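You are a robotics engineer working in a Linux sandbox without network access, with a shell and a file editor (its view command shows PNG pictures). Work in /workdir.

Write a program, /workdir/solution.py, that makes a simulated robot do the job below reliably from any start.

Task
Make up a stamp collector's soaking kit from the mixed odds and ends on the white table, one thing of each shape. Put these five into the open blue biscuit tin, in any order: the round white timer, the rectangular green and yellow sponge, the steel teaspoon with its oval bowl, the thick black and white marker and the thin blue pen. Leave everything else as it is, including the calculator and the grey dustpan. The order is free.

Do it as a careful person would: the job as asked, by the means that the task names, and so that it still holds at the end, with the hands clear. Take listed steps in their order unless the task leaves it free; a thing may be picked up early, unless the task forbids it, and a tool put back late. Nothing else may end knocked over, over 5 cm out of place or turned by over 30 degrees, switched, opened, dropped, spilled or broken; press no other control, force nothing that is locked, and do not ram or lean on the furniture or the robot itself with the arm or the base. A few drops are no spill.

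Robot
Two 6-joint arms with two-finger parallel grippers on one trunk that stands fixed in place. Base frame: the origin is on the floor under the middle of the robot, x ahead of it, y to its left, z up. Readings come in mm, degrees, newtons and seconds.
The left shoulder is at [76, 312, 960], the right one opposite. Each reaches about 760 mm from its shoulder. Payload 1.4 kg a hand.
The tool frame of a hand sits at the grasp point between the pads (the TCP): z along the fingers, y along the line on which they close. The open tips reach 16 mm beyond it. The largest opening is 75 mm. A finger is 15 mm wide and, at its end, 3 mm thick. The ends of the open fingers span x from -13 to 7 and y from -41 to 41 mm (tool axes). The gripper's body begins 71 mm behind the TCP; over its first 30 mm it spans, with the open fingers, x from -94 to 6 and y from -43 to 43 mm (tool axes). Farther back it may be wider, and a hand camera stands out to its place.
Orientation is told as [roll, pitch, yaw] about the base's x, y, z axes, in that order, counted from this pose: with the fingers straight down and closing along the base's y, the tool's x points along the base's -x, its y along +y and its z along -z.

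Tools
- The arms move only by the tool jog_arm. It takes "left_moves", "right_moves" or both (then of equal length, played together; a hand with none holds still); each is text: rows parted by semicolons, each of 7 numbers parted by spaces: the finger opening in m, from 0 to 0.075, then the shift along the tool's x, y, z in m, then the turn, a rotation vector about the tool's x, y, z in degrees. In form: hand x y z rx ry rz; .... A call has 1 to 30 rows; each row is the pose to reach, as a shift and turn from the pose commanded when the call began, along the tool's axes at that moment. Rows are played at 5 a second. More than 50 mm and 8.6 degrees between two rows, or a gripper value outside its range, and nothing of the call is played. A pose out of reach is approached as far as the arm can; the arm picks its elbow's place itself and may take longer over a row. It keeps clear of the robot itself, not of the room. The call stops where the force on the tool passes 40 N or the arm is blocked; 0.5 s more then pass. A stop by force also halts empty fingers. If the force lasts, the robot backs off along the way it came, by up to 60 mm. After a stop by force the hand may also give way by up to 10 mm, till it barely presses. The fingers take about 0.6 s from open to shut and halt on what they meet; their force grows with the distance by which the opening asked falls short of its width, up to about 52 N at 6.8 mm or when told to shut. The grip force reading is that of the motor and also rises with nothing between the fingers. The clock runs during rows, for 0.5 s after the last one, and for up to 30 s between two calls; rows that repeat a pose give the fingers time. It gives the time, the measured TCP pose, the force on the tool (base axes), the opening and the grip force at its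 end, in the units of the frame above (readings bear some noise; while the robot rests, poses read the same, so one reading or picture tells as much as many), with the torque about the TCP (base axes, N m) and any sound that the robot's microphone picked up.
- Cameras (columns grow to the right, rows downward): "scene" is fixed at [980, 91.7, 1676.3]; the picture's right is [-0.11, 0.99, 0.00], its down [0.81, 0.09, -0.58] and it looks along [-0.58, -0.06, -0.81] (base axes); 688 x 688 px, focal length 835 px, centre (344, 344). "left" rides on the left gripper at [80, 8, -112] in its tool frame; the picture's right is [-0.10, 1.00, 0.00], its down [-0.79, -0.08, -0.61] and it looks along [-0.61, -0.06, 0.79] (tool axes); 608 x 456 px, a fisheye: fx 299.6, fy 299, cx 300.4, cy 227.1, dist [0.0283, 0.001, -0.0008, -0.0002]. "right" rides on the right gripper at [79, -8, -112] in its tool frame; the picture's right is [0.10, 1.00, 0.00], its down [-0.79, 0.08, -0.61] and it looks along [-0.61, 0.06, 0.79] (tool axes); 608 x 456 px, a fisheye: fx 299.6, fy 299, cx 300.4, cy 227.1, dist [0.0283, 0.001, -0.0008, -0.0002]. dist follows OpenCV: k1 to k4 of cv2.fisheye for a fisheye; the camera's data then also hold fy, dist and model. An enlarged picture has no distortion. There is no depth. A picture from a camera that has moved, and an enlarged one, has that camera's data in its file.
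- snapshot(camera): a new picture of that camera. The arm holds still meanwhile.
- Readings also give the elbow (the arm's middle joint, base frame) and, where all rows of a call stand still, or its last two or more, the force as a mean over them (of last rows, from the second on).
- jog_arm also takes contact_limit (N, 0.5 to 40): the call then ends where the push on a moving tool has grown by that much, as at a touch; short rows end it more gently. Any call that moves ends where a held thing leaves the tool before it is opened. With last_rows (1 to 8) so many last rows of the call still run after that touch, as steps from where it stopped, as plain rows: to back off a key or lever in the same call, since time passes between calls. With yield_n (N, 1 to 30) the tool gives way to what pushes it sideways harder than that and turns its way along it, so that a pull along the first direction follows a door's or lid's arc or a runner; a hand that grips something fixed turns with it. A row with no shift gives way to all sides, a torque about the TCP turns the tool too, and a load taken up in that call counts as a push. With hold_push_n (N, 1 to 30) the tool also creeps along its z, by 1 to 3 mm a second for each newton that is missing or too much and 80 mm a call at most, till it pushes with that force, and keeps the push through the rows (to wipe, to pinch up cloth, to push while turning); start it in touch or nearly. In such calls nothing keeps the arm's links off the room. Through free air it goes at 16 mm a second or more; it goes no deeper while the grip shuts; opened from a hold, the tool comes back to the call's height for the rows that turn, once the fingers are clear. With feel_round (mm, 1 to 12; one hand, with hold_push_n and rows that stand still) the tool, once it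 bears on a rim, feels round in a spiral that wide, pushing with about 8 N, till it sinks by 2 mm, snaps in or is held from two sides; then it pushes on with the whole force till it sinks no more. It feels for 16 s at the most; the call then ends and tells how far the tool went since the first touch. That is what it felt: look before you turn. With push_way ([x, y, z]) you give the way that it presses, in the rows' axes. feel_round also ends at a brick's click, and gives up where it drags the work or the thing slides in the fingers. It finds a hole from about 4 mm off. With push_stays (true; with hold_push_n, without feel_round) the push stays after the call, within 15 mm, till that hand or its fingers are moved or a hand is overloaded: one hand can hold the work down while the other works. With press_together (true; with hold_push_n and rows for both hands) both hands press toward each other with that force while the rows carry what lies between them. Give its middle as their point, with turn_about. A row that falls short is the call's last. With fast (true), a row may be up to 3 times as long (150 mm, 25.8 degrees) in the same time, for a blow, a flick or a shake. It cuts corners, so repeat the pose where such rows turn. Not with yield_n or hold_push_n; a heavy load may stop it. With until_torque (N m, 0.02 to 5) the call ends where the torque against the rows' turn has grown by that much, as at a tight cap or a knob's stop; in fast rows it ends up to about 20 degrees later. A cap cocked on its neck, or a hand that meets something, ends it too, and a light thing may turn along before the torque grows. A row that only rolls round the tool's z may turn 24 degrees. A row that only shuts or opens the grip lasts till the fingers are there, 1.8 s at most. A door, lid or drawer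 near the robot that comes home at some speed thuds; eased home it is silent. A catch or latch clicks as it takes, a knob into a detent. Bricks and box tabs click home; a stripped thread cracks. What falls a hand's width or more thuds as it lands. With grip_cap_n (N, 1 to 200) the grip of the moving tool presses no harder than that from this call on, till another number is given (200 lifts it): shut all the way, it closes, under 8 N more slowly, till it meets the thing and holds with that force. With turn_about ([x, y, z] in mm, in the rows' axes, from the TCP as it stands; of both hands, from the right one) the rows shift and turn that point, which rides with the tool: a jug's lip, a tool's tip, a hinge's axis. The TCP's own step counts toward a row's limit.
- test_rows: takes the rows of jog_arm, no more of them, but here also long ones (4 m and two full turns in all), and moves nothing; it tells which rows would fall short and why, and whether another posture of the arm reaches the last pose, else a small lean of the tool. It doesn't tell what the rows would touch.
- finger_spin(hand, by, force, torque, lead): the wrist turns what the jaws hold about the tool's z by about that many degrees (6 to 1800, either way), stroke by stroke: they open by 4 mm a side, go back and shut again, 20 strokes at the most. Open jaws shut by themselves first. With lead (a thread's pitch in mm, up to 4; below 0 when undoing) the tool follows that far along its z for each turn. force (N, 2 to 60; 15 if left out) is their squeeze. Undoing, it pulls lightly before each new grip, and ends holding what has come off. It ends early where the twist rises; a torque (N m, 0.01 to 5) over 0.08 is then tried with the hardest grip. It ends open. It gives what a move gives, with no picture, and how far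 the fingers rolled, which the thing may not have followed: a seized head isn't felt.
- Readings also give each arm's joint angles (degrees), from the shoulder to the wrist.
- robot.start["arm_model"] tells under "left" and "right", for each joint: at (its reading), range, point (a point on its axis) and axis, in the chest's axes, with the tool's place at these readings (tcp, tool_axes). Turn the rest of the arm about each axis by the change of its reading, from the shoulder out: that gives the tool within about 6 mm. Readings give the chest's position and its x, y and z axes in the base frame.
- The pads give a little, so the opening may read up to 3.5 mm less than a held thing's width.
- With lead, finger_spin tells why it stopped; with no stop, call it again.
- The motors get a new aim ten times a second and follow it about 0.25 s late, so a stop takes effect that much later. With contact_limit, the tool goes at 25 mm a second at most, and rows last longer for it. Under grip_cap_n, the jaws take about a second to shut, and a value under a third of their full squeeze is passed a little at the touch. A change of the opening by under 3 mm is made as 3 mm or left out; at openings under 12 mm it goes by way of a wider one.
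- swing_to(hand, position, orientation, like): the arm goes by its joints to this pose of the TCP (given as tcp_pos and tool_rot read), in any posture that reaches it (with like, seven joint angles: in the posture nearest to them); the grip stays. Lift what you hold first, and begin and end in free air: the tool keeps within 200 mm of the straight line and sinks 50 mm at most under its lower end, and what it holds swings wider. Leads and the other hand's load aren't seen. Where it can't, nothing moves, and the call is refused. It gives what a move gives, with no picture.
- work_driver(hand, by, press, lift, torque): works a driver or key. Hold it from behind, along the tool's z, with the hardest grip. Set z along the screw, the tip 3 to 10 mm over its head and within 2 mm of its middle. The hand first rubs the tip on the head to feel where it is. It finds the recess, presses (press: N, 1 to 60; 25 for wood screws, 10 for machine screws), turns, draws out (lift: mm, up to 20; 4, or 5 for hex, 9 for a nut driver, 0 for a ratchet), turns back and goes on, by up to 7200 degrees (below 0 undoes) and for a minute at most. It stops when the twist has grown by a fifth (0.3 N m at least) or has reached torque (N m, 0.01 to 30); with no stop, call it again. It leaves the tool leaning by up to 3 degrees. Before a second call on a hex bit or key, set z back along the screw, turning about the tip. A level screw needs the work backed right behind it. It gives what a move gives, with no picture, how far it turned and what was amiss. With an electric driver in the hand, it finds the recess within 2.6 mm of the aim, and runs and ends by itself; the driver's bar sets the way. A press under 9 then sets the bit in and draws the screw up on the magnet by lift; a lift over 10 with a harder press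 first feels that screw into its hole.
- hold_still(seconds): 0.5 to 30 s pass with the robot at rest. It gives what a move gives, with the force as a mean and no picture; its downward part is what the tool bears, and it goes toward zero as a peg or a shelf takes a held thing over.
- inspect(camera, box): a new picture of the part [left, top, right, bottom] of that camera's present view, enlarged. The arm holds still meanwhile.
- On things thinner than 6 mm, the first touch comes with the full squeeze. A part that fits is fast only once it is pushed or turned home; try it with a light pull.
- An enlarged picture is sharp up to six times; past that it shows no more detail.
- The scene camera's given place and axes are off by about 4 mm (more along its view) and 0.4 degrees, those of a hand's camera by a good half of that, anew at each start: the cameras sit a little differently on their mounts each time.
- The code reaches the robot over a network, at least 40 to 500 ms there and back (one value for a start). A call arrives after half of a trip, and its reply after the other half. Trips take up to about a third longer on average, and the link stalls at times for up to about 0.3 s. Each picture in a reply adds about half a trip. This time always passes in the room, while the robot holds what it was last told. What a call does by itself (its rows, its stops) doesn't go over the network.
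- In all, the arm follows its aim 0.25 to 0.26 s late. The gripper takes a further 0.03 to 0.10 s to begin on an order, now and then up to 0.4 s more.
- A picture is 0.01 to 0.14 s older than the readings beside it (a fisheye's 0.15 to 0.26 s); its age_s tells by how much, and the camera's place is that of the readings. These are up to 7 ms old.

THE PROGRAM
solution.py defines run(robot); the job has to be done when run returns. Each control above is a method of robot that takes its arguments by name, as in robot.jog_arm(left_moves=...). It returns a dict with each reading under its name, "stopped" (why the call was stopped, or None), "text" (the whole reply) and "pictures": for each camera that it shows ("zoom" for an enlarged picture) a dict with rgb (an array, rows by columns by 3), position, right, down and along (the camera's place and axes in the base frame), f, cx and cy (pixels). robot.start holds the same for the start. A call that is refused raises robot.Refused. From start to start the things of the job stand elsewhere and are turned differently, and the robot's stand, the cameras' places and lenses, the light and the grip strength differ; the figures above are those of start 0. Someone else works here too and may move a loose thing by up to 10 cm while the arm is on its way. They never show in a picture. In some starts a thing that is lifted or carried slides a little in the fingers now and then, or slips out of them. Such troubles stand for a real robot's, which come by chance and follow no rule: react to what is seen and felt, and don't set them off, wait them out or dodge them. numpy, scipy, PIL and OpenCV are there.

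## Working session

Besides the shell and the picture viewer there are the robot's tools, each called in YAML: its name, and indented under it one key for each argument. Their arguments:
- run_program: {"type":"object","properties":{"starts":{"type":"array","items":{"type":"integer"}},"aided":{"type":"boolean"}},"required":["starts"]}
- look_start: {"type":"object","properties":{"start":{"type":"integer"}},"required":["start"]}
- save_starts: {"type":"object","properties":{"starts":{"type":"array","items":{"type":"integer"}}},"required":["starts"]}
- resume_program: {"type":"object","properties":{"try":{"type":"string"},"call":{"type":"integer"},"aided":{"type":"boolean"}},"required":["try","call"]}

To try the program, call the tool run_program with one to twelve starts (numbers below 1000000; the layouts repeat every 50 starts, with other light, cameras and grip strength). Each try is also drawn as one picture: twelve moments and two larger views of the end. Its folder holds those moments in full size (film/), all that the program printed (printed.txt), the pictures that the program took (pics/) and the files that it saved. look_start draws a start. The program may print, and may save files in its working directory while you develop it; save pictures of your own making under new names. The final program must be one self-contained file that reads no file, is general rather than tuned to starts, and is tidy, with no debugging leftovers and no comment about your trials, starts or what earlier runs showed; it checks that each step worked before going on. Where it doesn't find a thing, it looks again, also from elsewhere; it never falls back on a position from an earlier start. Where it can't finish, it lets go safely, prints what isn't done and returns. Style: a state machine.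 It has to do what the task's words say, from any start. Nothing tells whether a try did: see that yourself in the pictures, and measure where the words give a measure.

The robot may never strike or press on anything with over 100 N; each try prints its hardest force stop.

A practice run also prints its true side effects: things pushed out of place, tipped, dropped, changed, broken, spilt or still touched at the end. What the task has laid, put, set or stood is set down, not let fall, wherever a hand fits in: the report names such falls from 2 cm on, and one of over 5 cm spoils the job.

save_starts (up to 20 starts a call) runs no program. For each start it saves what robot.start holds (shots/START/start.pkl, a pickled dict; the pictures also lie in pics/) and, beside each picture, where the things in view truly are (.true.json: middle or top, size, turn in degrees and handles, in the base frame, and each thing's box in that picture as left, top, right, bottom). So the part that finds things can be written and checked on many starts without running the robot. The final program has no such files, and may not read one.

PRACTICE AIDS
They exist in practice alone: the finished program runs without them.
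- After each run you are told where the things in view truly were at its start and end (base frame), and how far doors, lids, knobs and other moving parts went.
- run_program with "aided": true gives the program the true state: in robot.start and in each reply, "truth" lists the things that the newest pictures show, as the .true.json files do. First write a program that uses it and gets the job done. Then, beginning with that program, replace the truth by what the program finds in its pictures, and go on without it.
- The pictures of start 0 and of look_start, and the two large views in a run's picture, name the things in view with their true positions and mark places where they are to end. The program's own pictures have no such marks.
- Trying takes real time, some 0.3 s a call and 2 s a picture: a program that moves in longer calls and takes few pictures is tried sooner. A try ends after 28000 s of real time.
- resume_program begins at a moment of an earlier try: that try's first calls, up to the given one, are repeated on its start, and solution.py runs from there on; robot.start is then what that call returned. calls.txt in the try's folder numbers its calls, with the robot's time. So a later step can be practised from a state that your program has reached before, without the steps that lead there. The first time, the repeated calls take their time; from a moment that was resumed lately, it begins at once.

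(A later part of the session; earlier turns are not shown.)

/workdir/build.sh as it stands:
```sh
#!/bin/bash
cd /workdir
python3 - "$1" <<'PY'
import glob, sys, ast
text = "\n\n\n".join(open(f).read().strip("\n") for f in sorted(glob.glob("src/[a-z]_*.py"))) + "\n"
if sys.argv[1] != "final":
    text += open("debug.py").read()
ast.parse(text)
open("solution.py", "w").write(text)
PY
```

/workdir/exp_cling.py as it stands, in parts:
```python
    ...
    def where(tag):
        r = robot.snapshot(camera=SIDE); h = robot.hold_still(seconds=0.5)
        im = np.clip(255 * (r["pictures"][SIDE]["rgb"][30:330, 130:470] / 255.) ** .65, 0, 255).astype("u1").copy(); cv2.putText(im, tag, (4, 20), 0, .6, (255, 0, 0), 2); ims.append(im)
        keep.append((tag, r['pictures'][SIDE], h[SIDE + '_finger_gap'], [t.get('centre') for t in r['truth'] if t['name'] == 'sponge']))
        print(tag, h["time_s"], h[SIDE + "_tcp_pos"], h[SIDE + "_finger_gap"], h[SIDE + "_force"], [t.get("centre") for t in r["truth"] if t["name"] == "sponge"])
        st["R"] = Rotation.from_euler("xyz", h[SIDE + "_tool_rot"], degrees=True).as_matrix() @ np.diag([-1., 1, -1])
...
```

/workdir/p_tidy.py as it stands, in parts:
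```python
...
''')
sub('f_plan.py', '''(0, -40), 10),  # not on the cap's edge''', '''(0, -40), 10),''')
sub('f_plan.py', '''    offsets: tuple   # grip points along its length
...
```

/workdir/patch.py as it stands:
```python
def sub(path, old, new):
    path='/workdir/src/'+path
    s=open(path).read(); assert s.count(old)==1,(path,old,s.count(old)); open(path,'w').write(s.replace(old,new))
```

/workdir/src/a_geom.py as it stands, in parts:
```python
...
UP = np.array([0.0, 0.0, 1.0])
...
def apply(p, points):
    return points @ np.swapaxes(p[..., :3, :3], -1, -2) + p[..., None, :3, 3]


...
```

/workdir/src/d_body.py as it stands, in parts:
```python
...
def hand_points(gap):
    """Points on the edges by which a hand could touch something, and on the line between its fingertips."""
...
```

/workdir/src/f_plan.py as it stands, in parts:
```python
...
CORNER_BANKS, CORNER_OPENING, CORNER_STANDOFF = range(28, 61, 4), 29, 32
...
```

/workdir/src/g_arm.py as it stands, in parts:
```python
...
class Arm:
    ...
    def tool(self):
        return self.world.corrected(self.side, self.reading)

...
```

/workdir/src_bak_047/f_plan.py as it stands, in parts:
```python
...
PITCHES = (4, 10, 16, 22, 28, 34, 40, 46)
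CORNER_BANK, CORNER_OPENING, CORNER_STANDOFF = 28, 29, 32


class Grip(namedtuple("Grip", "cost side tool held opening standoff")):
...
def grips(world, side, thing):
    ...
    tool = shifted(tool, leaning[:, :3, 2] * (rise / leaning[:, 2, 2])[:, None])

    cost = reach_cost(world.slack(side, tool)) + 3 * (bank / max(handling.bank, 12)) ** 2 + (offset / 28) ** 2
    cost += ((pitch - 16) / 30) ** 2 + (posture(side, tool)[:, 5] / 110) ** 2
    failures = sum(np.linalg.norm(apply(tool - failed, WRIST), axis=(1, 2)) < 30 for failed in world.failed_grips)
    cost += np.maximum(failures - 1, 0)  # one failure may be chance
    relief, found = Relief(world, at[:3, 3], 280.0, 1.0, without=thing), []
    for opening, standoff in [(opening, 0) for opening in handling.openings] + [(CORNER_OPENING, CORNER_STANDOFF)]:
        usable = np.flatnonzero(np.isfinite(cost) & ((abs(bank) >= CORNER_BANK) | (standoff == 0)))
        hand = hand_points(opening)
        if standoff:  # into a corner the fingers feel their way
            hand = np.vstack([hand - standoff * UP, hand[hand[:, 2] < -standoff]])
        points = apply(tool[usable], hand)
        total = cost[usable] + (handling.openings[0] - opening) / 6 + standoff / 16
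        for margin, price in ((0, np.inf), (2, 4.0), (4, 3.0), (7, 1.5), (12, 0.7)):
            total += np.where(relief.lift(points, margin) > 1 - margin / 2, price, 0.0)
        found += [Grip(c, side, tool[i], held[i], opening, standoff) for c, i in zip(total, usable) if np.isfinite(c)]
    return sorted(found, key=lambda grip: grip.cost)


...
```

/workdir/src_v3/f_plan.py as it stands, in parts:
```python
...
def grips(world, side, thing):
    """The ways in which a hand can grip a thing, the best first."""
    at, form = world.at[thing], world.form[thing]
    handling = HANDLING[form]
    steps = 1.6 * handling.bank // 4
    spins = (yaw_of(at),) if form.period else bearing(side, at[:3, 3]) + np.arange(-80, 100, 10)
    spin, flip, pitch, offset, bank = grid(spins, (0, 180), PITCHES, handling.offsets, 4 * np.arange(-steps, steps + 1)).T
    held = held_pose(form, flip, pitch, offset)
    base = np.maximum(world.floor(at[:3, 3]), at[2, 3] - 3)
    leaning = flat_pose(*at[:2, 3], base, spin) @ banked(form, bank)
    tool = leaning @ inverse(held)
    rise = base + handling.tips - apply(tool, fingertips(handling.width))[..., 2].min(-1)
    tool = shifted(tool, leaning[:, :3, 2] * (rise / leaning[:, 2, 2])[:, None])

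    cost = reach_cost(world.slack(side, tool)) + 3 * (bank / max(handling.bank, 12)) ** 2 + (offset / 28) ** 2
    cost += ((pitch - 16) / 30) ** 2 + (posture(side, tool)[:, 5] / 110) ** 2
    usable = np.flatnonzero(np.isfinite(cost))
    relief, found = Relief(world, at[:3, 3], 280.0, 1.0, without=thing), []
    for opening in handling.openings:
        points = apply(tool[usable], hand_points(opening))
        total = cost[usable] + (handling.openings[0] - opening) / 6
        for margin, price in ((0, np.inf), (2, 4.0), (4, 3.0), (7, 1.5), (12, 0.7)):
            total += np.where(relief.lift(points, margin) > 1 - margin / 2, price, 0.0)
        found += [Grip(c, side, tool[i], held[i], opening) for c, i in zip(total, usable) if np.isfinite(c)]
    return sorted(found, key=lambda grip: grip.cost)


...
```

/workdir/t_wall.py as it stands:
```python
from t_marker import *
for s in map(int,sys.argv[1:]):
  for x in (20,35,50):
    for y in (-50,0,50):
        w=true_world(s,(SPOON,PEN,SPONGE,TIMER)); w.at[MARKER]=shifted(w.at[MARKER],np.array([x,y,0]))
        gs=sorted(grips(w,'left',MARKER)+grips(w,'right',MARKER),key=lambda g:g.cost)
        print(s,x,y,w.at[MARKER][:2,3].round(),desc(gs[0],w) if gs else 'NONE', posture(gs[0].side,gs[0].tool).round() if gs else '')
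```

View /workdir/pics/xb.png

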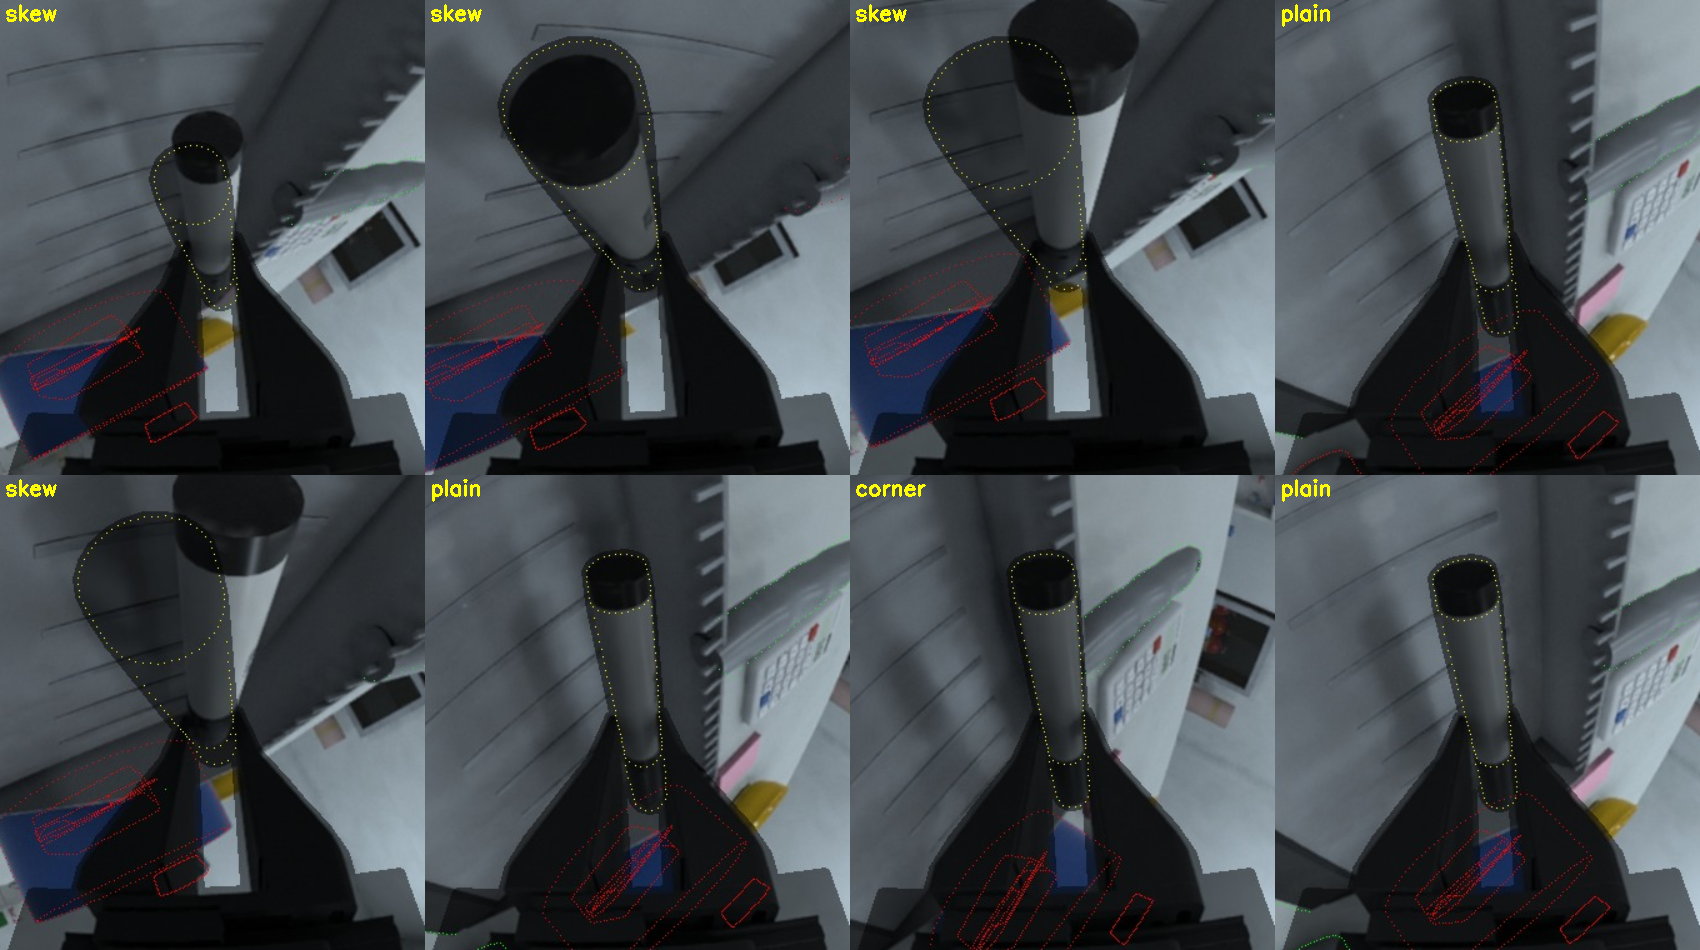

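```bash
cd /workdir && grep -B22 -A28 "RESULT MISS any" runs/052_start87/out.txt | sed 's/  */ /g' | cut -c1-230
```

```text
 lower 8/7 4/4 5/5 3/3 1/1 -> left -0.3 lat(tool) [0.1 0.6 0.4] rot [-0.3 0. 0. ] F [-12.4, 2.0, 2.4] at [717. 174. 780.]
 fingers 21 -> 21.1 force 0.1 moved [ 0.1 -0.2 0.2]
 lower 4/3 1/3 2/3 -> left -9.9 lat(tool) [-2.9 4.7 5.4] rot [ 0.2 0.3 -0. ] F [-8.0, 1.1, 1.3] at [722. 169. 774.]
 fingers 0.0 -> 0.0 force 19.1 moved [-1.8 0.1 -3.6]
 RESULT MISS corner at [724. 169.] bank 36 pitch 28 standoff 32 open 29 cost 13.3 slack 10 not held: the fingers stand at 0 mm
 fingers 30 -> 29.9 force 0.0 moved [-0.8 -1.2 -1.9]
 fingers 75.0 -> 74.9 force 0.0 moved [ 0.1 -0.1 0. ]
 reloc marker [752. 169. 754.] was None 0.85/0.9 
 look#32 left +bisc0.66/0.8 +dust0.78/0.6 +mark0.85/0.9 err [ 1.4 -0.5 -0. -2.2 -3.1 -4.1] TRUE tin [689.0, -84.0, 792.0]
 TRUE after ([756.0, 165.0, 761.0], -93.0) tool [705.9 187.2 875.6] gap 74.9
[328] APPROACH marker
 travel miss [ 0.2 0.2 0.2 -2.1 -0.6 -5.3] goal post [ -9. 542. -23. 50. -17. -83.] slack 45 now [ -9. 544. -19. 50. -17. -84.] J [8.8, 62.3, 0.0, 63.3, 4.7, 72.7, -83.6]
 look#33 left -bisc0.43/0.4 +mark0.78/1.0 +dust0.61/0.6 err [ 1.7 -0.6 -0.3 -3.6 1.6 -4.1] TRUE tin [689.0, -84.0, 792.0]
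[330] AIM marker
 lower 4/0 -> left -1.2 lat(tool) [-0.7 -0.9 -0.8] rot [-0. 0.5 -0.1] F [-1.3, 1.2, -0.9] at [717. 186. 819.]
 look#34 left +time0.85/0.4 +mark0.65/0.9 +dust0.69/0.6 err [ 1.6 -0.4 0.6 -3.8 -1.4 -3.6] TRUE tin [689.0, -84.0, 792.0]
[332] REACH_IN marker
 lower -0/8 1/8 10/8 1/4 3/4 1/4 5/4 -> left -0.4 lat(tool) [-0.4 -0.6 -0.5] rot [-0.1 -0.1 0.2] F [-8.1, 1.0, 2.3] at [716. 184. 799.]
 lower 11/7 1/1 4/3 2/2 2/2 0/1 -> left -0.7 lat(tool) [-0.1 0.5 0.7] rot [-0.2 -0. -0.1] F [-14.9, 3.2, 3.8] at [740. 172. 779.]
 fingers 21 -> 20.0 force 0.1 moved [ 1. -0.7 1. ]
 lower 4/2 2/2 -> left -9.1 lat(tool) [-1.2 4.5 5.9] rot [-0. -0.1 0.2] F [-5.0, 0.5, 1.6] at [747. 167. 775.]
 fingers 0.0 -> 0.0 force 37.6 moved [ 0.4 -0.3 1.2]
 RESULT MISS any at [751. 168.] bank 48 pitch 22 standoff 32 open 29 cost 17.1 slack 21 not held: the fingers stand at 0 mm
 fingers 30 -> 29.9 force 0.1 moved [ 0.2 -0. 0.5]
 fingers 75.0 -> 74.4 force 0.0 moved [ 0.4 -0.2 2.7]
 reloc marker [770. 166. 752.] was None 0.82/1.0 
 look#35 left +bisc0.71/0.5 +dust0.80/0.6 +mark0.82/1.0 err [ 1.7 -0.2 0.6 -4.3 -3.6 -3.2] TRUE tin [689.0, -84.0, 792.0]
 TRUE after ([774.0, 164.0, 761.0], -92.0) tool [725.9 180.4 872.4] gap 74.4
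[357] APPROACH marker
 travel miss [-0.1 -0.8 -0.1 1.4 -1. 8.5] goal post [ -9. 551. -25. 54. -16. -83.] slack 40 now [ -9. 551. -31. 53. -16. -83.] J [9.3, 65.1, 0.0, 61.5, 0.1, 74.3, -82.8]
 look#36 left -bisc0.34/0.3 +mark0.84/1.0 +dust0.68/0.5 err [ 1.9 -0.5 0.6 -5.2 -1.6 -3. ] TRUE tin [689.0, -84.0, 792.0]
[361] AIM marker
 lower -> left -0.0 lat(tool) [ 2.7 -0.8 -2.2] rot [ 0.5 0.2 -0. ] F None at [731. 187. 818.]
 look#37 left -bisc0.34/0.3 +mark0.86/1.0 +dust0.67/0.5 err [ 1.9 -0.5 0.6 -5.3 -1.9 -3.1] TRUE tin [689.0, -84.0, 792.0]
[362] REACH_IN marker
 lower -2/8 8/9 10/6 3/4 2/2 -> left 0.2 lat(tool) [0.6 0.2 0.1] rot [-0.2 -0.1 -0. ] F [1.6, 0.7, 1.5] at [732. 184. 797.]
 lower 7/7 4/5 5/3 0/1 2/2 -> left -0.4 lat(tool) [-0.3 0.1 0.2] rot [-0.2 0.1 -0.3] F [-16.9, 3.7, 4.2] at [756. 171. 778.]
 fingers 21 -> 20.8 force 0.6 moved [ 0.9 -0.9 1.8]
 lower 6/2 2/-1 -0/-1 -> left -11.4 lat(tool) [-1.2 4.9 7.4] rot [ 0.1 0.1 -0.1] F [-11.2, 2.8, 2.5] at [765. 167. 773.]
 fingers 0.0 -> 15.1 force 30.3 moved [ 0.2 -0.5 0.7]
 RESULT held corner at [769. 168.] bank 52 pitch 22 standoff 32 open 29 cost 20.1 slack 13 15.1
 held [0.1 0.6 0.6 4.3 0.5 3.7] match 0.87 shown 0.69 n 9 gap 15.1
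 look#38 left +time0.94/0.4 +dust0.81/0.5 err [ 1.8 -0.2 1.1 -4.9 -3.6 -3.6] TRUE tin [689.0, -84.0, 792.0]
 lower 12/16 22/12 -4/4 2/4 8/4 -0/4 1/4 -> left 1.0 lat(tool) [0.5 1.4 0.9] rot [-0.5 -0. 0.3] F [-4.8, 0.7, 2.6] at [715. 172. 775.]
 fingers 30 -> 30.2 force 0.1 moved [0.6 0.7 1.2]
 fingers 40 -> 40.0 force 0.1 moved [ 3.1 -0.8 2.9]
 fingers 75.0 -> 74.9 force 0.0 moved [ 0.9 -0.1 1.6]
 look#39 left +bisc0.67/0.7 +mark0.95/1.0 +dust0.79/0.6 err [ 1.4 -0.3 0.7 -5.3 -0.3 -3.9] TRUE tin [689.0, -84.0, 792.0]
 TRUE after ([730.0, 166.0, 761.0], -94.0) tool [702.7 178.5 872.8] gap 74.9
[396] APPROACH marker
 travel miss [ 0. -0.3 -0. 3. 1.7 4.1] goal post [-10. 571. 17. 38. -19. -83.] slack 1 now [-10. 569. 13. 38. -19. -83.] J [9.9, 72.2, 0.0, 33.6, 36.2, 71.3, -82.6]
```

```bash
cd /workdir && cp src_bak_047/f_plan.py src/f_plan.py && cat > p.py <<'EOF'
from patch import sub
sub('f_plan.py','''CORNER_BANK, CORNER_OPENING, CORNER_STANDOFF = 28, 29, 32
''','''CORNER_BANK, CORNER_OPENING, CORNER_STANDOFF = 28, 29, 32
STEEP_BANK = 32  # beyond it the fingertips hardly get past the middle of a rod that lies free
''')
sub('f_plan.py','''    steps = 1.6 * handling.bank // 4
''','''    steps = 2.2 * handling.bank // 4
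''')
sub('f_plan.py','''        usable = np.flatnonzero(np.isfinite(cost) & ((abs(bank) >= CORNER_BANK) | (standoff == 0)))
        hand = hand_points(opening)
        if standoff:  # into a corner the fingers feel their way
            hand = np.vstack([hand - standoff * UP, hand[hand[:, 2] < -standoff]])
        points = apply(tool[usable], hand)
        total = cost[usable] + (handling.openings[0] - opening) / 6 + standoff / 16
''','''        hand = hand_points(opening)
        if standoff:  # into a corner the fingers feel their way
            hand = np.vstack([hand - standoff * UP, hand[hand[:, 2] < -standoff]])
            extra = np.where((abs(bank) >= CORNER_BANK) & (opening > handling.width), 2.0, np.inf)
        else:
            extra = np.where(abs(bank) <= 1.6 * handling.bank, 3.0 * (abs(bank) > STEEP_BANK), np.inf)
        usable = np.flatnonzero(np.isfinite(cost + extra))
        points = apply(tool[usable], hand)
        total = (cost + extra)[usable] + (handling.openings[0] - opening) / 6
''')
EOF
python3 p.py && python3 t_marker.py 1 8 19 20 23 37 42 45 && python3 t_wall.py 45 42 0 && ./build.sh
```

```text
 1 m [651. 139.] inpan [1. 0.] yaw  -90 r 613 rel -75 | l c3.6 bank  28 pitch  4 off  -2 open 38 so  0 skew   0 slack 24 || l c2.4 bank  20 pitch 28 off  -5 open 38 so  0 skew   0 slack 20 0.2s
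 8 m [669. 120.] inpan [1. 0.] yaw  -90 r 635 rel -74 | l c5.1 bank  32 pitch 10 off  -2 open 38 so  0 skew   0 slack 26 || l c3.4 bank  24 pitch 34 off  -5 open 38 so  0 skew   0 slack 18 0.1s
19 m [671. 120.] inpan [1. 0.] yaw  -90 r 637 rel -74 | l c5.1 bank  32 pitch 10 off  -2 open 38 so  0 skew   0 slack 24 || l c3.5 bank  28 pitch 22 off  -4 open 38 so  0 skew   0 slack 24 0.1s
20 m [679. 170.] inpan [1. 0.] yaw  -90 r 633 rel -78 | l c4.6 bank  32 pitch  4 off  -2 open 38 so  0 skew   0 slack 24 || l c3.6 bank  28 pitch 22 off  -4 open 38 so  0 skew   0 slack 27 0.1s
23 m [651.  94.] inpan [1. 0.] yaw  -90 r 626 rel -71 | l c4.5 bank  28 pitch 10 off  -2 open 38 so  0 skew   0 slack 18 || l c2.8 bank  24 pitch 28 off  -5 open 38 so  0 skew   0 slack 26 0.2s
37 m [716. 170.] inpan [1. 0.] yaw  -90 r 669 rel -79 | l c10.2 bank  40 pitch  4 off  -2 open 38 so  0 skew   0 slack 17 || l c6.6 bank  32 pitch 28 off  -5 open 38 so  0 skew   0 slack  8 0.1s
42 m [689. 120.] inpan [1. 0.] yaw  -90 r 654 rel -74 | l c7.2 bank  32 pitch 10 off  -2 open 38 so  0 skew   0 slack  7 || l c4.5 bank  32 pitch 22 off  -4 open 38 so  0 skew   0 slack 22 0.1s
45 m [714. 170.] inpan [1. 0.] yaw  -90 r 667 rel -79 | l c10.0 bank  40 pitch  4 off  -2 open 38 so  0 skew   0 slack 19 || l c6.2 bank  32 pitch 28 off  -5 open 38 so  0 skew   0 slack 10 0.1s
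45 20 -50 [734. 120.] l c11.6 bank  44 pitch 28 off  -5 open 29 so 32 skew   0 slack 23 [-14. 563. -66.  48. -18. -79.]
45 20 0 [734. 170.] l c10.6 bank  40 pitch 22 off  -4 open 29 so 32 skew   0 slack 18 [-11. 564. -55.  43. -15. -82.]
45 20 50 [734. 220.] l c10.3 bank  40 pitch 16 off  -3 open 29 so 32 skew   0 slack 22 [ -8. 559. -55.  41. -11. -84.]
45 35 -50 [749. 120.] l c13.2 bank  48 pitch 28 off  -5 open 29 so 32 skew   0 slack 20 [-14. 569. -75.  52. -17. -80.]
45 35 0 [749. 170.] l c12.1 bank  44 pitch 22 off  -4 open 29 so 32 skew   0 slack 16 [-11. 569. -64.  46. -14. -82.]
45 35 50 [749. 220.] l c11.6 bank  44 pitch 22 off  -4 open 29 so 32 skew   0 slack 22 [ -6. 562. -64.  45. -18. -86.]
45 50 -50 [764. 120.] l c15.8 bank  52 pitch 28 off  -5 open 29 so 32 skew   0 slack 16 [-14. 575. -84.  55. -17. -81.]
45 50 0 [764. 170.] l c14.9 bank  48 pitch 16 off -20 open 29 so 32 skew   0 slack 14 [-11. 574. -72.  49.  -8. -83.]
45 50 50 [764. 220.] l c13.9 bank  48 pitch 16 off  -3 open 29 so 32 skew   0 slack 19 [ -7. 569. -72.  49. -10. -85.]
42 20 -50 [709.  70.] l c10.4 bank  40 pitch 28 off  -5 open 29 so 32 skew   0 slack 21 [-19. 563. -58.  46. -15. -75.]
42 20 0 [709. 120.] l c8.7 bank  32 pitch 34 off -22 open 38 so  0 skew   0 slack 11 [-10. 565. -49.  37. -28. -80.]
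42 20 50 [709. 170.] l c7.6 bank  32 pitch 28 off  -5 open 38 so  0 skew   0 slack 15 [ -9. 560. -44.  36. -23. -82.]
42 35 -50 [724.  70.] l c11.8 bank  44 pitch 28 off  -5 open 29 so 32 skew   0 slack 19 [-19. 568. -66.  49. -14. -76.]
42 35 0 [724. 120.] l c10.5 bank  40 pitch 28 off  -5 open 29 so 32 skew   0 slack 20 [-14. 563. -58.  44. -19. -79.]
42 35 50 [724. 170.] l c9.9 bank  36 pitch 28 off  -5 open 29 so 32 skew   0 slack 15 [ -9. 564. -51.  39. -23. -82.]
42 50 -50 [739.  70.] l c15.2 bank  52 pitch 22 off  -4 open 29 so 32 skew   0 slack 22 [-21. 569. -82.  55.  -5. -77.]
42 50 0 [739. 120.] l c13.6 bank  48 pitch 16 off  -3 open 29 so 32 skew   0 slack 22 [-18. 566. -72.  50.  -3. -78.]
42 50 50 [739. 170.] l c13.6 bank  48 pitch 16 off  -3 open 29 so 32 skew   0 slack 35 [-13. 553. -72.  50.  -6. -81.]
0 20 -50 [591. 170.] l c3.4 bank  12 pitch 10 off  -2 open 28 so  0 skew   0 slack 34 [-16. 513. -20.  14.  -6. -74.]
0 20 0 [591. 220.] l c3.5 bank  12 pitch 10 off  -2 open 28 so  0 skew   0 slack 45 [-11. 502. -20.  14.  -8. -80.]
0 20 50 [591. 270.] l c3.6 bank  12 pitch 10 off  -2 open 28 so  0 skew   0 slack 50 [ -5. 495. -20.  13.  -9. -85.]
0 35 -50 [606. 170.] l c7.7 bank  28 pitch 16 off  -3 open 29 so 32 skew   0 slack 93 [-15. 475. -34.  31.  -9. -77.]
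0 35 0 [606. 220.] l c7.8 bank  28 pitch 16 off  -3 open 29 so 32 skew   0 slack 102 [ -9. 465. -34.  30. -12. -82.]
0 35 50 [606. 270.] l c7.8 bank  28 pitch 16 off  -3 open 29 so 32 skew   0 slack 86 [ -3. 460. -34.  29. -15. -87.]
0 50 -50 [621. 170.] l c13.5 bank  48 pitch 16 off  -3 open 29 so 32 skew   0 slack 111 [-16. 439. -72.  50.  -4. -79.]
0 50 0 [621. 220.] l c13.6 bank  48 pitch 16 off  -3 open 29 so 32 skew   0 slack 98 [-10. 427. -72.  49.  -9. -83.]
0 50 50 [621. 270.] l c13.7 bank  48 pitch 16 off  -3 open 29 so 32 skew   0 slack 85 [ -3. 422. -72.  49. -14. -88.]
```

run_program:
  starts: [95,92,145,237,195,245,142,287]
  aided: true

```text
start 95: the program ran to its end; ended at 441 s after 328 calls; force stops 0; side effects: none; picture: runs/053_start95/film.png
truly, at the start (base frame, mm): kitchen timer middle [653.0, 230.0, 771.0], turned -90.0 degrees; biscuit tin top [698.0, -124.0, 754.0], turned -79.0 degrees; sponge middle [636.0, 125.0, 770.0]; marker pen middle [713.0, 170.0, 763.0], turned -90.0 degrees; teaspoon middle [473.0, -70.0, 757.0], turned -124.0 degrees; pen middle [501.0, -237.0, 755.0], turned 142.0 degrees; dial middle [653.0, 230.0, 802.0], turned to 0.0 degrees (shut 0.0, open 355.0)
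truly, at the end (base frame, mm): kitchen timer middle [696.0, -104.0, 807.0], turned -73.0 degrees; biscuit tin top [698.0, -124.0, 754.0], turned -79.0 degrees; sponge middle [703.0, -105.0, 774.0]; marker pen middle [720.0, -177.0, 762.0], turned 23.0 degrees; teaspoon middle [707.0, -151.0, 761.0], turned -159.0 degrees; pen middle [704.0, -133.0, 759.0], turned -163.0 degrees
truly, parts that move: dial turns from 0 (shut) to 355 (open) degrees: 0 at the start, 0 to 0 on the way, 0 at the end
All five things are in the tin.

start 92: the program ran to its end; ended at 512 s after 417 calls; force stops 0; side effects: sponge was let fall 3 cm into its place; picture: runs/053_start92/film.png
truly, at the start (base frame, mm): kitchen timer middle [628.0, 180.0, 771.0], turned -90.0 degrees; biscuit tin top [688.0, -150.0, 754.0], turned -90.0 degrees; sponge middle [611.0, 75.0, 770.0]; marker pen middle [688.0, 120.0, 763.0], turned -90.0 degrees; teaspoon middle [465.0, -121.0, 757.0], turned 66.0 degrees; pen middle [674.0, -279.0, 755.0], turned 3.0 degrees
truly, at the end (base frame, mm): kitchen timer middle [683.0, -112.0, 803.0], turned -79.0 degrees; biscuit tin top [688.0, -147.0, 754.0], turned -90.0 degrees; sponge middle [685.0, -108.0, 770.0]; marker pen middle [698.0, -199.0, 762.0], turned 10.0 degrees; teaspoon middle [693.0, -180.0, 761.0], turned 17.0 degrees; pen middle [687.0, -155.0, 759.0], turned 14.0 degrees
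truly, parts that move: dial turns from 0 (shut) to 355 (open) degrees: 0 at the start, 0 to 0 on the way, 0 at the end
lift, teaspoon: the right arm was stopped: stopped in row 1 (right hand): the held thing left the tool; the commanded pose is now the measured one
set_down, sponge: the hand met something 11 mm early
aim, marker: it isn't seen as it was from above
aim, marker: it has moved
All five things are in the tin.

start 145: the program ran to its end; ended at 459 s after 346 calls; force stops 0; side effects: none; picture: runs/053_start145/film.png
truly, at the start (base frame, mm): kitchen timer middle [653.0, 230.0, 771.0], turned -90.0 degrees; sponge middle [636.0, 125.0, 770.0]; marker pen middle [713.0, 170.0, 763.0], turned -90.0 degrees; teaspoon middle [473.0, -70.0, 757.0], turned -124.0 degrees; pen middle [501.0, -237.0, 755.0], turned 142.0 degrees
truly, at the end (base frame, mm): kitchen timer middle [668.0, -160.0, 787.0], turned -86.0 degrees; sponge middle [694.0, -68.0, 787.0]; marker pen middle [711.0, -144.0, 764.0], turned 6.0 degrees; teaspoon middle [706.0, -165.0, 761.0], turned -166.0 degrees
truly, parts that move: dial turns from 0 (shut) to 355 (open) degrees: 0 at the start, 0 to 0 on the way, 0 at the end
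set_down, sponge: the hand met something 14 mm early
set_down, marker: the left arm was stopped: stopped in row 1 (left hand): the held thing left the tool; the commanded pose is now the measured one
approach, timer: not where it was
All five things are in the tin.

start 237: the program ran to its end; ended at 615 s after 406 calls; force stops 0; side effects: none; picture: runs/053_start237/film.png
truly, at the start (base frame, mm): kitchen timer middle [655.0, 230.0, 771.0], turned -90.0 degrees; biscuit tin top [691.0, -87.0, 754.0], turned -77.0 degrees; sponge middle [638.0, 125.0, 770.0]; marker pen middle [715.0, 170.0, 763.0], turned -90.0 degrees; teaspoon middle [478.0, -198.0, 757.0], turned 121.0 degrees; pen middle [617.0, -411.0, 755.0], turned 77.0 degrees
truly, at the end (base frame, mm): kitchen timer middle [669.0, -64.0, 806.0], turned -80.0 degrees; biscuit tin top [689.0, -84.0, 754.0], turned -78.0 degrees; sponge middle [683.0, -62.0, 774.0]; marker pen middle [710.0, -137.0, 762.0], turned 21.0 degrees; teaspoon middle [687.0, -117.0, 761.0], turned -165.0 degrees; pen middle [692.0, -94.0, 759.0], turned 19.0 degrees
truly, parts that move: dial turns from 0 (shut) to 355 (open) degrees: 0 at the start, 0 to 0 on the way, 0 at the end
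lift, timer: the left arm was stopped: stopped in row 1 (left hand): the held thing left the tool; the commanded pose is now the measured one
aim, marker: it has moved
approach, marker: not where it was
aim, marker: it isn't seen as it was from above
All five things are in the tin.

start 195: the program ran to its end; ended at 686 s after 504 calls; force stops 0; side effects: none; picture: runs/053_start195/film.png
truly, at the start (base frame, mm): kitchen timer middle [653.0, 230.0, 771.0], turned -90.0 degrees; biscuit tin top [698.0, -124.0, 754.0], turned -79.0 degrees; sponge middle [636.0, 125.0, 770.0]; marker pen middle [713.0, 170.0, 763.0], turned -90.0 degrees; teaspoon middle [473.0, -70.0, 757.0], turned -124.0 degrees; pen middle [501.0, -237.0, 755.0], turned 142.0 degrees
truly, at the end (base frame, mm): kitchen timer middle [688.0, -94.0, 803.0], turned -74.0 degrees; biscuit tin top [701.0, -124.0, 754.0], turned -78.0 degrees; sponge middle [705.0, -85.0, 770.0]; marker pen middle [655.0, -309.0, 758.0], turned 2.0 degrees; teaspoon middle [707.0, -160.0, 761.0], turned -165.0 degrees; pen middle [710.0, -133.0, 759.0], turned -163.0 degrees
truly, parts that move: dial turns from 0 (shut) to 355 (open) degrees: 0 at the start, 0 to 0 on the way, 0 at the end
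set_down, sponge: the hand met something 10 mm early
grip, marker: the left arm was stopped: stopped in row 1 (left hand): the held thing left the tool; the commanded pose is now the measured one
lift, marker: not held: the fingers stand at 0 mm
choose, marker: no way to grip it and to lay it down
choose, marker: no way to grip it and to lay it down
choose, marker: no way to grip it and to lay it down
lift, marker: not held: the fingers stand at 0 mm
aim, marker: it has moved
set_down, marker: the hand met something 77 mm early
set_down, marker: the hand met something 71 mm early
Not in the tin: marker

start 245: the program ran to its end; ended at 598 s after 479 calls; force stops 0; side effects: none; picture: runs/053_start245/film.png
truly, at the start (base frame, mm): kitchen timer middle [653.0, 230.0, 771.0], turned -90.0 degrees; biscuit tin top [698.0, -124.0, 754.0], turned -79.0 degrees; sponge middle [636.0, 125.0, 770.0]; marker pen middle [713.0, 170.0, 763.0], turned -90.0 degrees; teaspoon middle [473.0, -70.0, 757.0], turned -124.0 degrees; pen middle [501.0, -237.0, 755.0], turned 142.0 degrees
truly, at the end (base frame, mm): kitchen timer middle [690.0, -89.0, 803.0], turned -85.0 degrees; sponge middle [683.0, -90.0, 770.0]; marker pen middle [478.0, 122.0, 760.0], turned 59.0 degrees; teaspoon middle [707.0, -154.0, 761.0], turned -168.0 degrees; pen middle [689.0, -141.0, 760.0], turned -167.0 degrees
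truly, parts that move: dial turns from 0 (shut) to 355 (open) degrees: 0 at the start, 0 to 0 on the way, 0 at the end
aim, pen: it isn't seen as it was from above
aim, marker: it has moved
aim, marker: it has moved
aim, marker: it has moved
aim, marker: it has moved
aim, marker: it isn't seen as it was from above
aim, marker: it has moved
aim, marker: it has moved
aim, marker: it has moved
lift, timer: the right arm was stopped: stopped in row 5 (right hand): the held thing left the tool; the commanded pose is now the measured one
Not in the tin: marker

start 142: the program ran to its end; ended at 594 s after 473 calls; force stops 0; side effects: none; picture: runs/053_start142/film.png
truly, at the start (base frame, mm): kitchen timer middle [628.0, 180.0, 771.0], turned -90.0 degrees; biscuit tin top [688.0, -150.0, 754.0], turned -90.0 degrees; sponge middle [611.0, 75.0, 770.0]; marker pen middle [688.0, 120.0, 763.0], turned -90.0 degrees; teaspoon middle [465.0, -121.0, 757.0], turned 67.0 degrees; pen middle [674.0, -279.0, 755.0], turned 3.0 degrees
truly, at the end (base frame, mm): kitchen timer middle [684.0, -130.0, 803.0], turned -109.0 degrees; biscuit tin top [700.0, -147.0, 754.0], turned -87.0 degrees; sponge middle [695.0, -121.0, 770.0]; marker pen middle [626.0, -311.0, 760.0], turned 0.0 degrees; teaspoon middle [709.0, -187.0, 761.0], turned 17.0 degrees; pen middle [705.0, -168.0, 758.0], turned 17.0 degrees
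truly, parts that move: dial turns from 0 (shut) to 355 (open) degrees: 0 at the start, 0 to 0 on the way, 0 at the end
aim, marker: it has moved
aim, marker: it has moved
aim, marker: it has moved
aim, marker: it has moved
aim, marker: it isn't seen as it was from above
aim, marker: it has moved
set_down, marker: the hand met something 71 mm early
set_down, marker: the hand met something 65 mm early
Not in the tin: marker

start 287: the program ran to its end; ended at 656 s after 517 calls; force stops 0; side effects: none; picture: runs/053_start287/film.png
truly, at the start (base frame, mm): kitchen timer middle [655.0, 230.0, 771.0], turned -90.0 degrees; biscuit tin top [691.0, -87.0, 754.0], turned -77.0 degrees; sponge middle [638.0, 125.0, 770.0]; marker pen middle [715.0, 170.0, 763.0], turned -90.0 degrees; teaspoon middle [478.0, -198.0, 757.0], turned 121.0 degrees; pen middle [617.0, -411.0, 755.0], turned 77.0 degrees
truly, at the end (base frame, mm): kitchen timer middle [668.0, -72.0, 803.0], turned -83.0 degrees; biscuit tin top [691.0, -87.0, 754.0], turned -77.0 degrees; sponge middle [682.0, -61.0, 770.0]; marker pen middle [714.0, -136.0, 763.0], turned 27.0 degrees; teaspoon middle [686.0, -118.0, 765.0], turned -165.0 degrees; pen middle [699.0, -117.0, 758.0], turned 32.0 degrees
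truly, parts that move: dial turns from 0 (shut) to 355 (open) degrees: 0 at the start, 0 to 0 on the way, 0 at the end
approach, teaspoon: not where it was
lift, teaspoon: the right arm was stopped: stopped in row 4 (right hand): the held thing left the tool; the commanded pose is now the measured one
recover, teaspoon: the right arm was stopped: stopped in row 2 (right hand): the held thing left the tool; the commanded pose is now the measured one
approach, teaspoon: not where it was
aim, marker: it has moved
aim, teaspoon: it isn't seen as it was from above
lift, teaspoon: the right arm was stopped: stopped in row 4 (right hand): the held thing left the tool; the commanded pose is now the measured one
All five things are in the tin.
```

```bash
cd /workdir && grep -n "" runs/053_start245/out.txt | sed 's/  */ /g; s/ lat(tool).* at / at /' | cut -c1-200 | awk '/grip marker/{f=1} f' | head -110
```

```text
165: grip marker left cost 5.6 RELAY xyz [707. 171. 774.] post [ 35. -23. -82.] slack 13 bank 32 open 38 standoff 0
166:[218] APPROACH marker
167: travel miss [ 0.1 -0. 0.1 -0.2 0.1 0.1] goal post [ -8. 562. 4. 36. -23. -81.] slack 9 now [ -8. 562. 4. 36. -23. -81.] J [8.4, 70.1, 0.0, 39.5, 34.5, 66.6, -80.9]
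168: look#32 left +bisc0.54/0.5 +mark0.95/1.0 +dust0.73/0.6 err [ 1. -1.3 -1.4 -1.1 -7. 0.4] TRUE tin [695.0, -117.0, 792.0]
169:[222] AIM marker
170: lower 12/9 0/4 1/4 7/4 -> left 0.8 at [706. 172. 801.]
171: look#33 left +mark0.90/1.0 +dust0.78/0.6 err [ 1. -1.4 -1.5 -1.4 -6.6 -0.7] TRUE tin [695.0, -117.0, 792.0]
172:[227] GRIP marker
173: lower 7/11 10/8 4/4 3/4 1/4 0/4 -> left 2.5 at [710. 170. 776.]
174: fingers 26 -> 25.8 force 0.1 moved [-1.4 0.1 -2.9]
175: fingers 0.0 -> 15.7 force 27.3 moved [-0.7 0.3 -2.2]
176:[236] LIFT marker
177: held [-0.2 -1.6 -1. 2.9 1.2 2.1] match 0.67 shown 0.70 n 9 gap 15.7
178: look#34 left -time1.00/0.1 +dust0.77/0.6 err [ 1. -1.2 -1.3 -5.3 -6.1 -3.3] TRUE tin [695.0, -117.0, 792.0]
179:[239] CARRY marker
180: travel miss [-0.8 -0.8 0.1 3.9 -2.2 5.6] goal post [-29. 471. 11. -1. 25. 89.] slack 52 now [-29. 470. 5. -2. 26. 89.] J [29.3, 53.6, 0.0, 68.0, 60.6, 115.7, 89.4]
181: held [ 0.2 1.7 0.8 1.4 -0.5 0.7] match 0.77 shown 0.69 n 9 gap 15.7
182: look#35 left +time0.88/0.7 +dust0.53/0.6 err [ 0. -0.4 -1.4 3. -6.6 0.1] TRUE tin [695.0, -117.0, 792.0]
183: place cost 3.0 fall 0 RELAY xyz [475. 112. 771.] post [ 0. 28. 89.] slack 75
184:[245] SET_DOWN marker
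185: lower 10/0 3/6 1/5 1/4 1/4 4/4 2/4 0/4 -> left 1.6 at [475. 111. 773.]
186: fingers 30 -> 29.7 force 0.1 moved [0.4 1.1 0.7]
187: fingers 75.0 -> 75.0 force 0.2 moved [0. 0.2 0. ]
188:[255] VERIFY marker
189: fingers 75.0 -> 75.0 force 0.1 moved [ 0.1 -0.1 -0.1]
190: look#36 left +time0.77/0.5 +mark0.87/1.0 +dust0.69/0.7 err [ 0.1 -0.2 -1.6 3.4 -7.5 -0.2] TRUE tin [695.0, -117.0, 792.0]
191:[259] CHOOSE marker
192: travel miss [ 1. -0.1 -0.4 -0.3 -1.3 2.7] goal post [ 40. 300. 230. 10. -0. 0.] slack 36 now [ 41. 303. 227. 9. -1. -0.] J [-40.6, 4.7, 0.0, 90.6, 75.4, 89.2, -0.2]
193: grip marker right cost 1.0 TIN xyz [472. 108. 765.] post [45. 12. 12.] slack 93 bank 0 open 38 standoff 0
194:[261] APPROACH marker
195: travel miss [ 0.3 -0.5 0.6 7.2 0.9 -4.1] goal post [ 42. 484. 29. 48. 12. 12.] slack 95 now [ 43. 480. 34. 47. 11. 12.] J [42.9, 42.6, 0.0, 87.1, 2.9, 79.1, -11.5]
196: look#37 right -time0.59/0.7 +mark0.73/1.0 +dust0.67/0.9 err [ 0.6 4. 0.1 -7.7 -14.1 -13.8] TRUE tin [695.0, -117.0, 792.0]
197:[263] AIM marker
198: lower -3/0 11/16 17/15 8/8 4/5 5/4 2/3 2/2 -> left -1.1 at [471. 109. 791.]
199: reloc marker [452. 80. 749.] was [474. 115. 752.] 0.70/0.7 zoom
200: look#38 right +mark0.70/0.7 +dust0.58/0.9 err [ 0.6 4.1 0.1 -8. -11.7 -13.4] TRUE tin [695.0, -117.0, 792.0]
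201:!! aim, marker: it has moved
202:[273] RECOVER marker
203: fingers 38 -> 37.8 force 0.2 moved [-0.1 0.2 -0.4]
204: fingers 47.8 -> 47.9 force 0.0 moved [-0.1 0.2 0. ]
205: fingers 75.0 -> 74.8 force 0.1 moved [-0.2 0.5 2.2]
206: reloc marker [476. 119. 749.] was [451. 79. 750.] 0.89/0.6 
207: look#39 right +mark0.89/0.6 +dust0.68/1.0 err [ 0.9 4.4 0.1 -7.6 -11.6 -14.5] TRUE tin [695.0, -117.0, 792.0]
208:[279] CHOOSE marker
209: grip marker right cost 1.0 TIN xyz [472. 113. 765.] post [45. 12. 11.] slack 94 bank 0 open 38 standoff 0
210:[279] APPROACH marker
211: travel miss [ 0.2 -0.1 0.2 0.7 -0. 2.6] goal post [ 44. 484. 31. 49. 10. 11.] slack 97 now [ 44. 483. 29. 49. 10. 11.] J [44.0, 43.7, 0.0, 86.8, 0.4, 80.2, -11.0]
212: look#40 right -time0.75/0.3 +mark0.66/0.9 +dust0.66/0.9 err [ 0.8 4.2 0.1 -8.1 -10.7 -13.6] TRUE tin [695.0, -117.0, 792.0]
213:[282] AIM marker
214: lower 2/0 12/16 11/11 6/6 5/4 4/4 -> left 0.7 at [473. 112. 793.]
215: reloc marker [451. 79. 749.] was [476. 118. 750.] 0.69/0.6 zoom
216: look#41 right +mark0.68/0.7 +dust0.59/0.9 err [ 0.7 4.3 -0. -9.4 -10.9 -13.4] TRUE tin [695.0, -117.0, 792.0]
217:!! aim, marker: it has moved
218:[290] RECOVER marker
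219: fingers 38 -> 39.2 force 0.1 moved [0.4 0.1 0.1]
220: fingers 49.2 -> 49.0 force 0.0 moved [-0.1 0. -0.1]
221: fingers 75.0 -> 75.0 force 0.0 moved [ 0.5 -0. 1.6]
222: reloc marker [476. 119. 750.] was [451. 78. 750.] 0.90/0.5 
223: look#42 right +mark0.94/0.5 +dust0.64/1.0 err [ 1.4 4.1 0.1 -9.5 -11.2 -14.1] TRUE tin [695.0, -117.0, 792.0]
224:[296] CHOOSE marker
225: grip marker right cost 1.6 TIN xyz [474. 112. 767.] post [43. 22. 6.] slack 80 bank 12 open 38 standoff 0
226:[296] APPROACH marker
227: travel miss [-0.7 0.4 -0.1 -0.4 -0.9 -7.2] goal post [ 41. 484. 49. 47. 20. 5.] slack 90 now [ 40. 483. 55. 48. 20. 5.] J [40.5, 41.3, 0.0, 84.4, 6.5, 69.6, -5.3]
228: look#43 right +time0.88/0.3 +mark0.88/0.7 +dust0.70/0.9 err [ 0.9 4.1 0.6 -7.9 -12. -12.3] TRUE tin [695.0, -117.0, 792.0]
229:[299] AIM marker
230: lower 2/0 13/16 17/16 14/15 13/9 2/4 2/4 3/4 3/2 -> left -1.1 at [475. 109. 793.]
231: reloc marker [457. 84. 749.] was [477. 116. 750.] 0.76/0.7 zoom
232: look#44 right +mark0.76/0.7 +dust0.59/0.8 err [ 0.8 4.2 0.3 -8.6 -12.2 -11.2] TRUE tin [695.0, -117.0, 792.0]
233:!! aim, marker: it has moved
234:[310] RECOVER marker
235: fingers 38 -> 39.2 force 0.0 moved [0.1 0.5 0.2]
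236: fingers 49.2 -> 49.3 force 0.1 moved [-0.1 0.1 -0.2]
237: fingers 75.0 -> 75.0 force 0.1 moved [0.2 0. 0.9]
238: reloc marker [477. 118. 750.] was [456. 83. 750.] 0.89/0.6 
239: look#45 right +mark0.89/0.6 +dust0.65/1.0 err [ 1.2 4.3 0.3 -8.5 -12.4 -12.5] TRUE tin [695.0, -117.0, 792.0]
240:[316] CHOOSE marker
241: grip marker right cost 1.6 TIN xyz [475. 111. 767.] post [43. 23. 6.] slack 81 bank 12 open 38 standoff 0
242:[316] APPROACH marker
243: travel miss [ 0.1 0.1 -0. -2.7 -3. -4.9] goal post [ 40. 483. 47. 47. 20. 6.] slack 92 now [ 40. 486. 52. 47. 20. 6.] J [40.5, 42.3, 0.0, 83.1, 7.5, 69.7, -5.7]
244: look#46 right +time0.90/0.3 +mark0.80/0.8 +dust0.73/0.9 err [ 1. 4.5 0.5 -8.2 -14. -13. ] TRUE tin [695.0, -117.0, 792.0]
245:[318] AIM marker
246: lower -12/0 16/16 12/16 15/16 14/14 13/8 -1/4 4/4 5/4 -> left -0.4 at [475. 108. 794.]
247: reloc marker [458. 84. 749.] was [478. 115. 750.] 0.76/0.7 zoom
248: look#47 right +mark0.76/0.7 +dust0.64/0.8 err [ 0.9 4.1 0.7 -7.3 -14.7 -11.8] TRUE tin [695.0, -117.0, 792.0]
249:!! aim, marker: it has moved
250:[329] RECOVER marker
251: fingers 38 -> 38.9 force 0.1 moved [-0.3 0. -0. ]
252: fingers 48.9 -> 49.0 force 0.1 moved [-0.1 -0. -0.1]
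253: fingers 75.0 -> 75.0 force 0.1 moved [-0.3 0.1 0.1]
254: reloc marker [478. 117. 750.] was [458. 84. 750.] 0.91/0.6 
255: look#48 right +mark0.91/0.6 +dust0.63/1.0 err [ 1.1 4.4 0.6 -7.5 -14.8 -12.5] TRUE tin [695.0, -117.0, 792.0]
256:[335] CHOOSE marker
257: grip marker right cost 1.6 TIN xyz [473. 112. 767.] post [47. 2. 18.] slack 104 bank -12 open 38 standoff 0
258:[335] APPROACH marker
259: travel miss [-0.2 -0. 0.4 -2.2 -2. -4.4] goal post [ 47. 465. 40. 52. -0. 18.] slack 115 now [ 47. 468. 44. 52. -0. 17.] J [46.9, 38.8, 0.0, 92.2, -2.7, 90.4, -17.4]
260: look#49 right +mark0.78/0.9 +dust0.66/1.0 err [ 1.5 4.7 0.9 -8.1 -13.9 -16.5] TRUE tin [695.0, -117.0, 792.0]
261:[337] AIM marker
262: lower -13/0 15/16 12/16 17/16 10/10 6/6 4/4 7/4 -> left -1.7 at [471. 110. 793.]
263: reloc marker [478. 118. 751.] was [477. 116. 750.] 0.61/1.0 zoom
264: look#50 right +time0.85/0.3 +mark0.70/0.7 +dust0.60/1.0 err [ 0.7 4.1 0.9 -9.5 -13.8 -14.3] TRUE tin [695.0, -117.0, 792.0]
265:!! aim, marker: it isn't seen as it was from above
266:[347] RECOVER marker
267: fingers 38 -> 38.9 force 0.0 moved [0. 0.2 0.3]
268: fingers 48.9 -> 49.0 force 0.0 moved [-0.1 0.1 0. ]
269: fingers 75.0 -> 75.0 force 0.1 moved [0. 0.1 0.2]
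270: reloc marker [478. 115. 750.] was [478. 117. 750.] 0.95/0.6 
271: look#51 right +mark0.95/0.6 +dust0.68/0.9 err [ 0.9 4.4 0.9 -9.3 -13.8 -15.9] TRUE tin [695.0, -117.0, 792.0]
272:[353] CHOOSE marker
273: grip marker right cost 2.0 TIN xyz [474. 109. 765.] post [45. 12. 12.] slack 94 bank 0 open 38 standoff 0
274:[353] APPROACH marker
```

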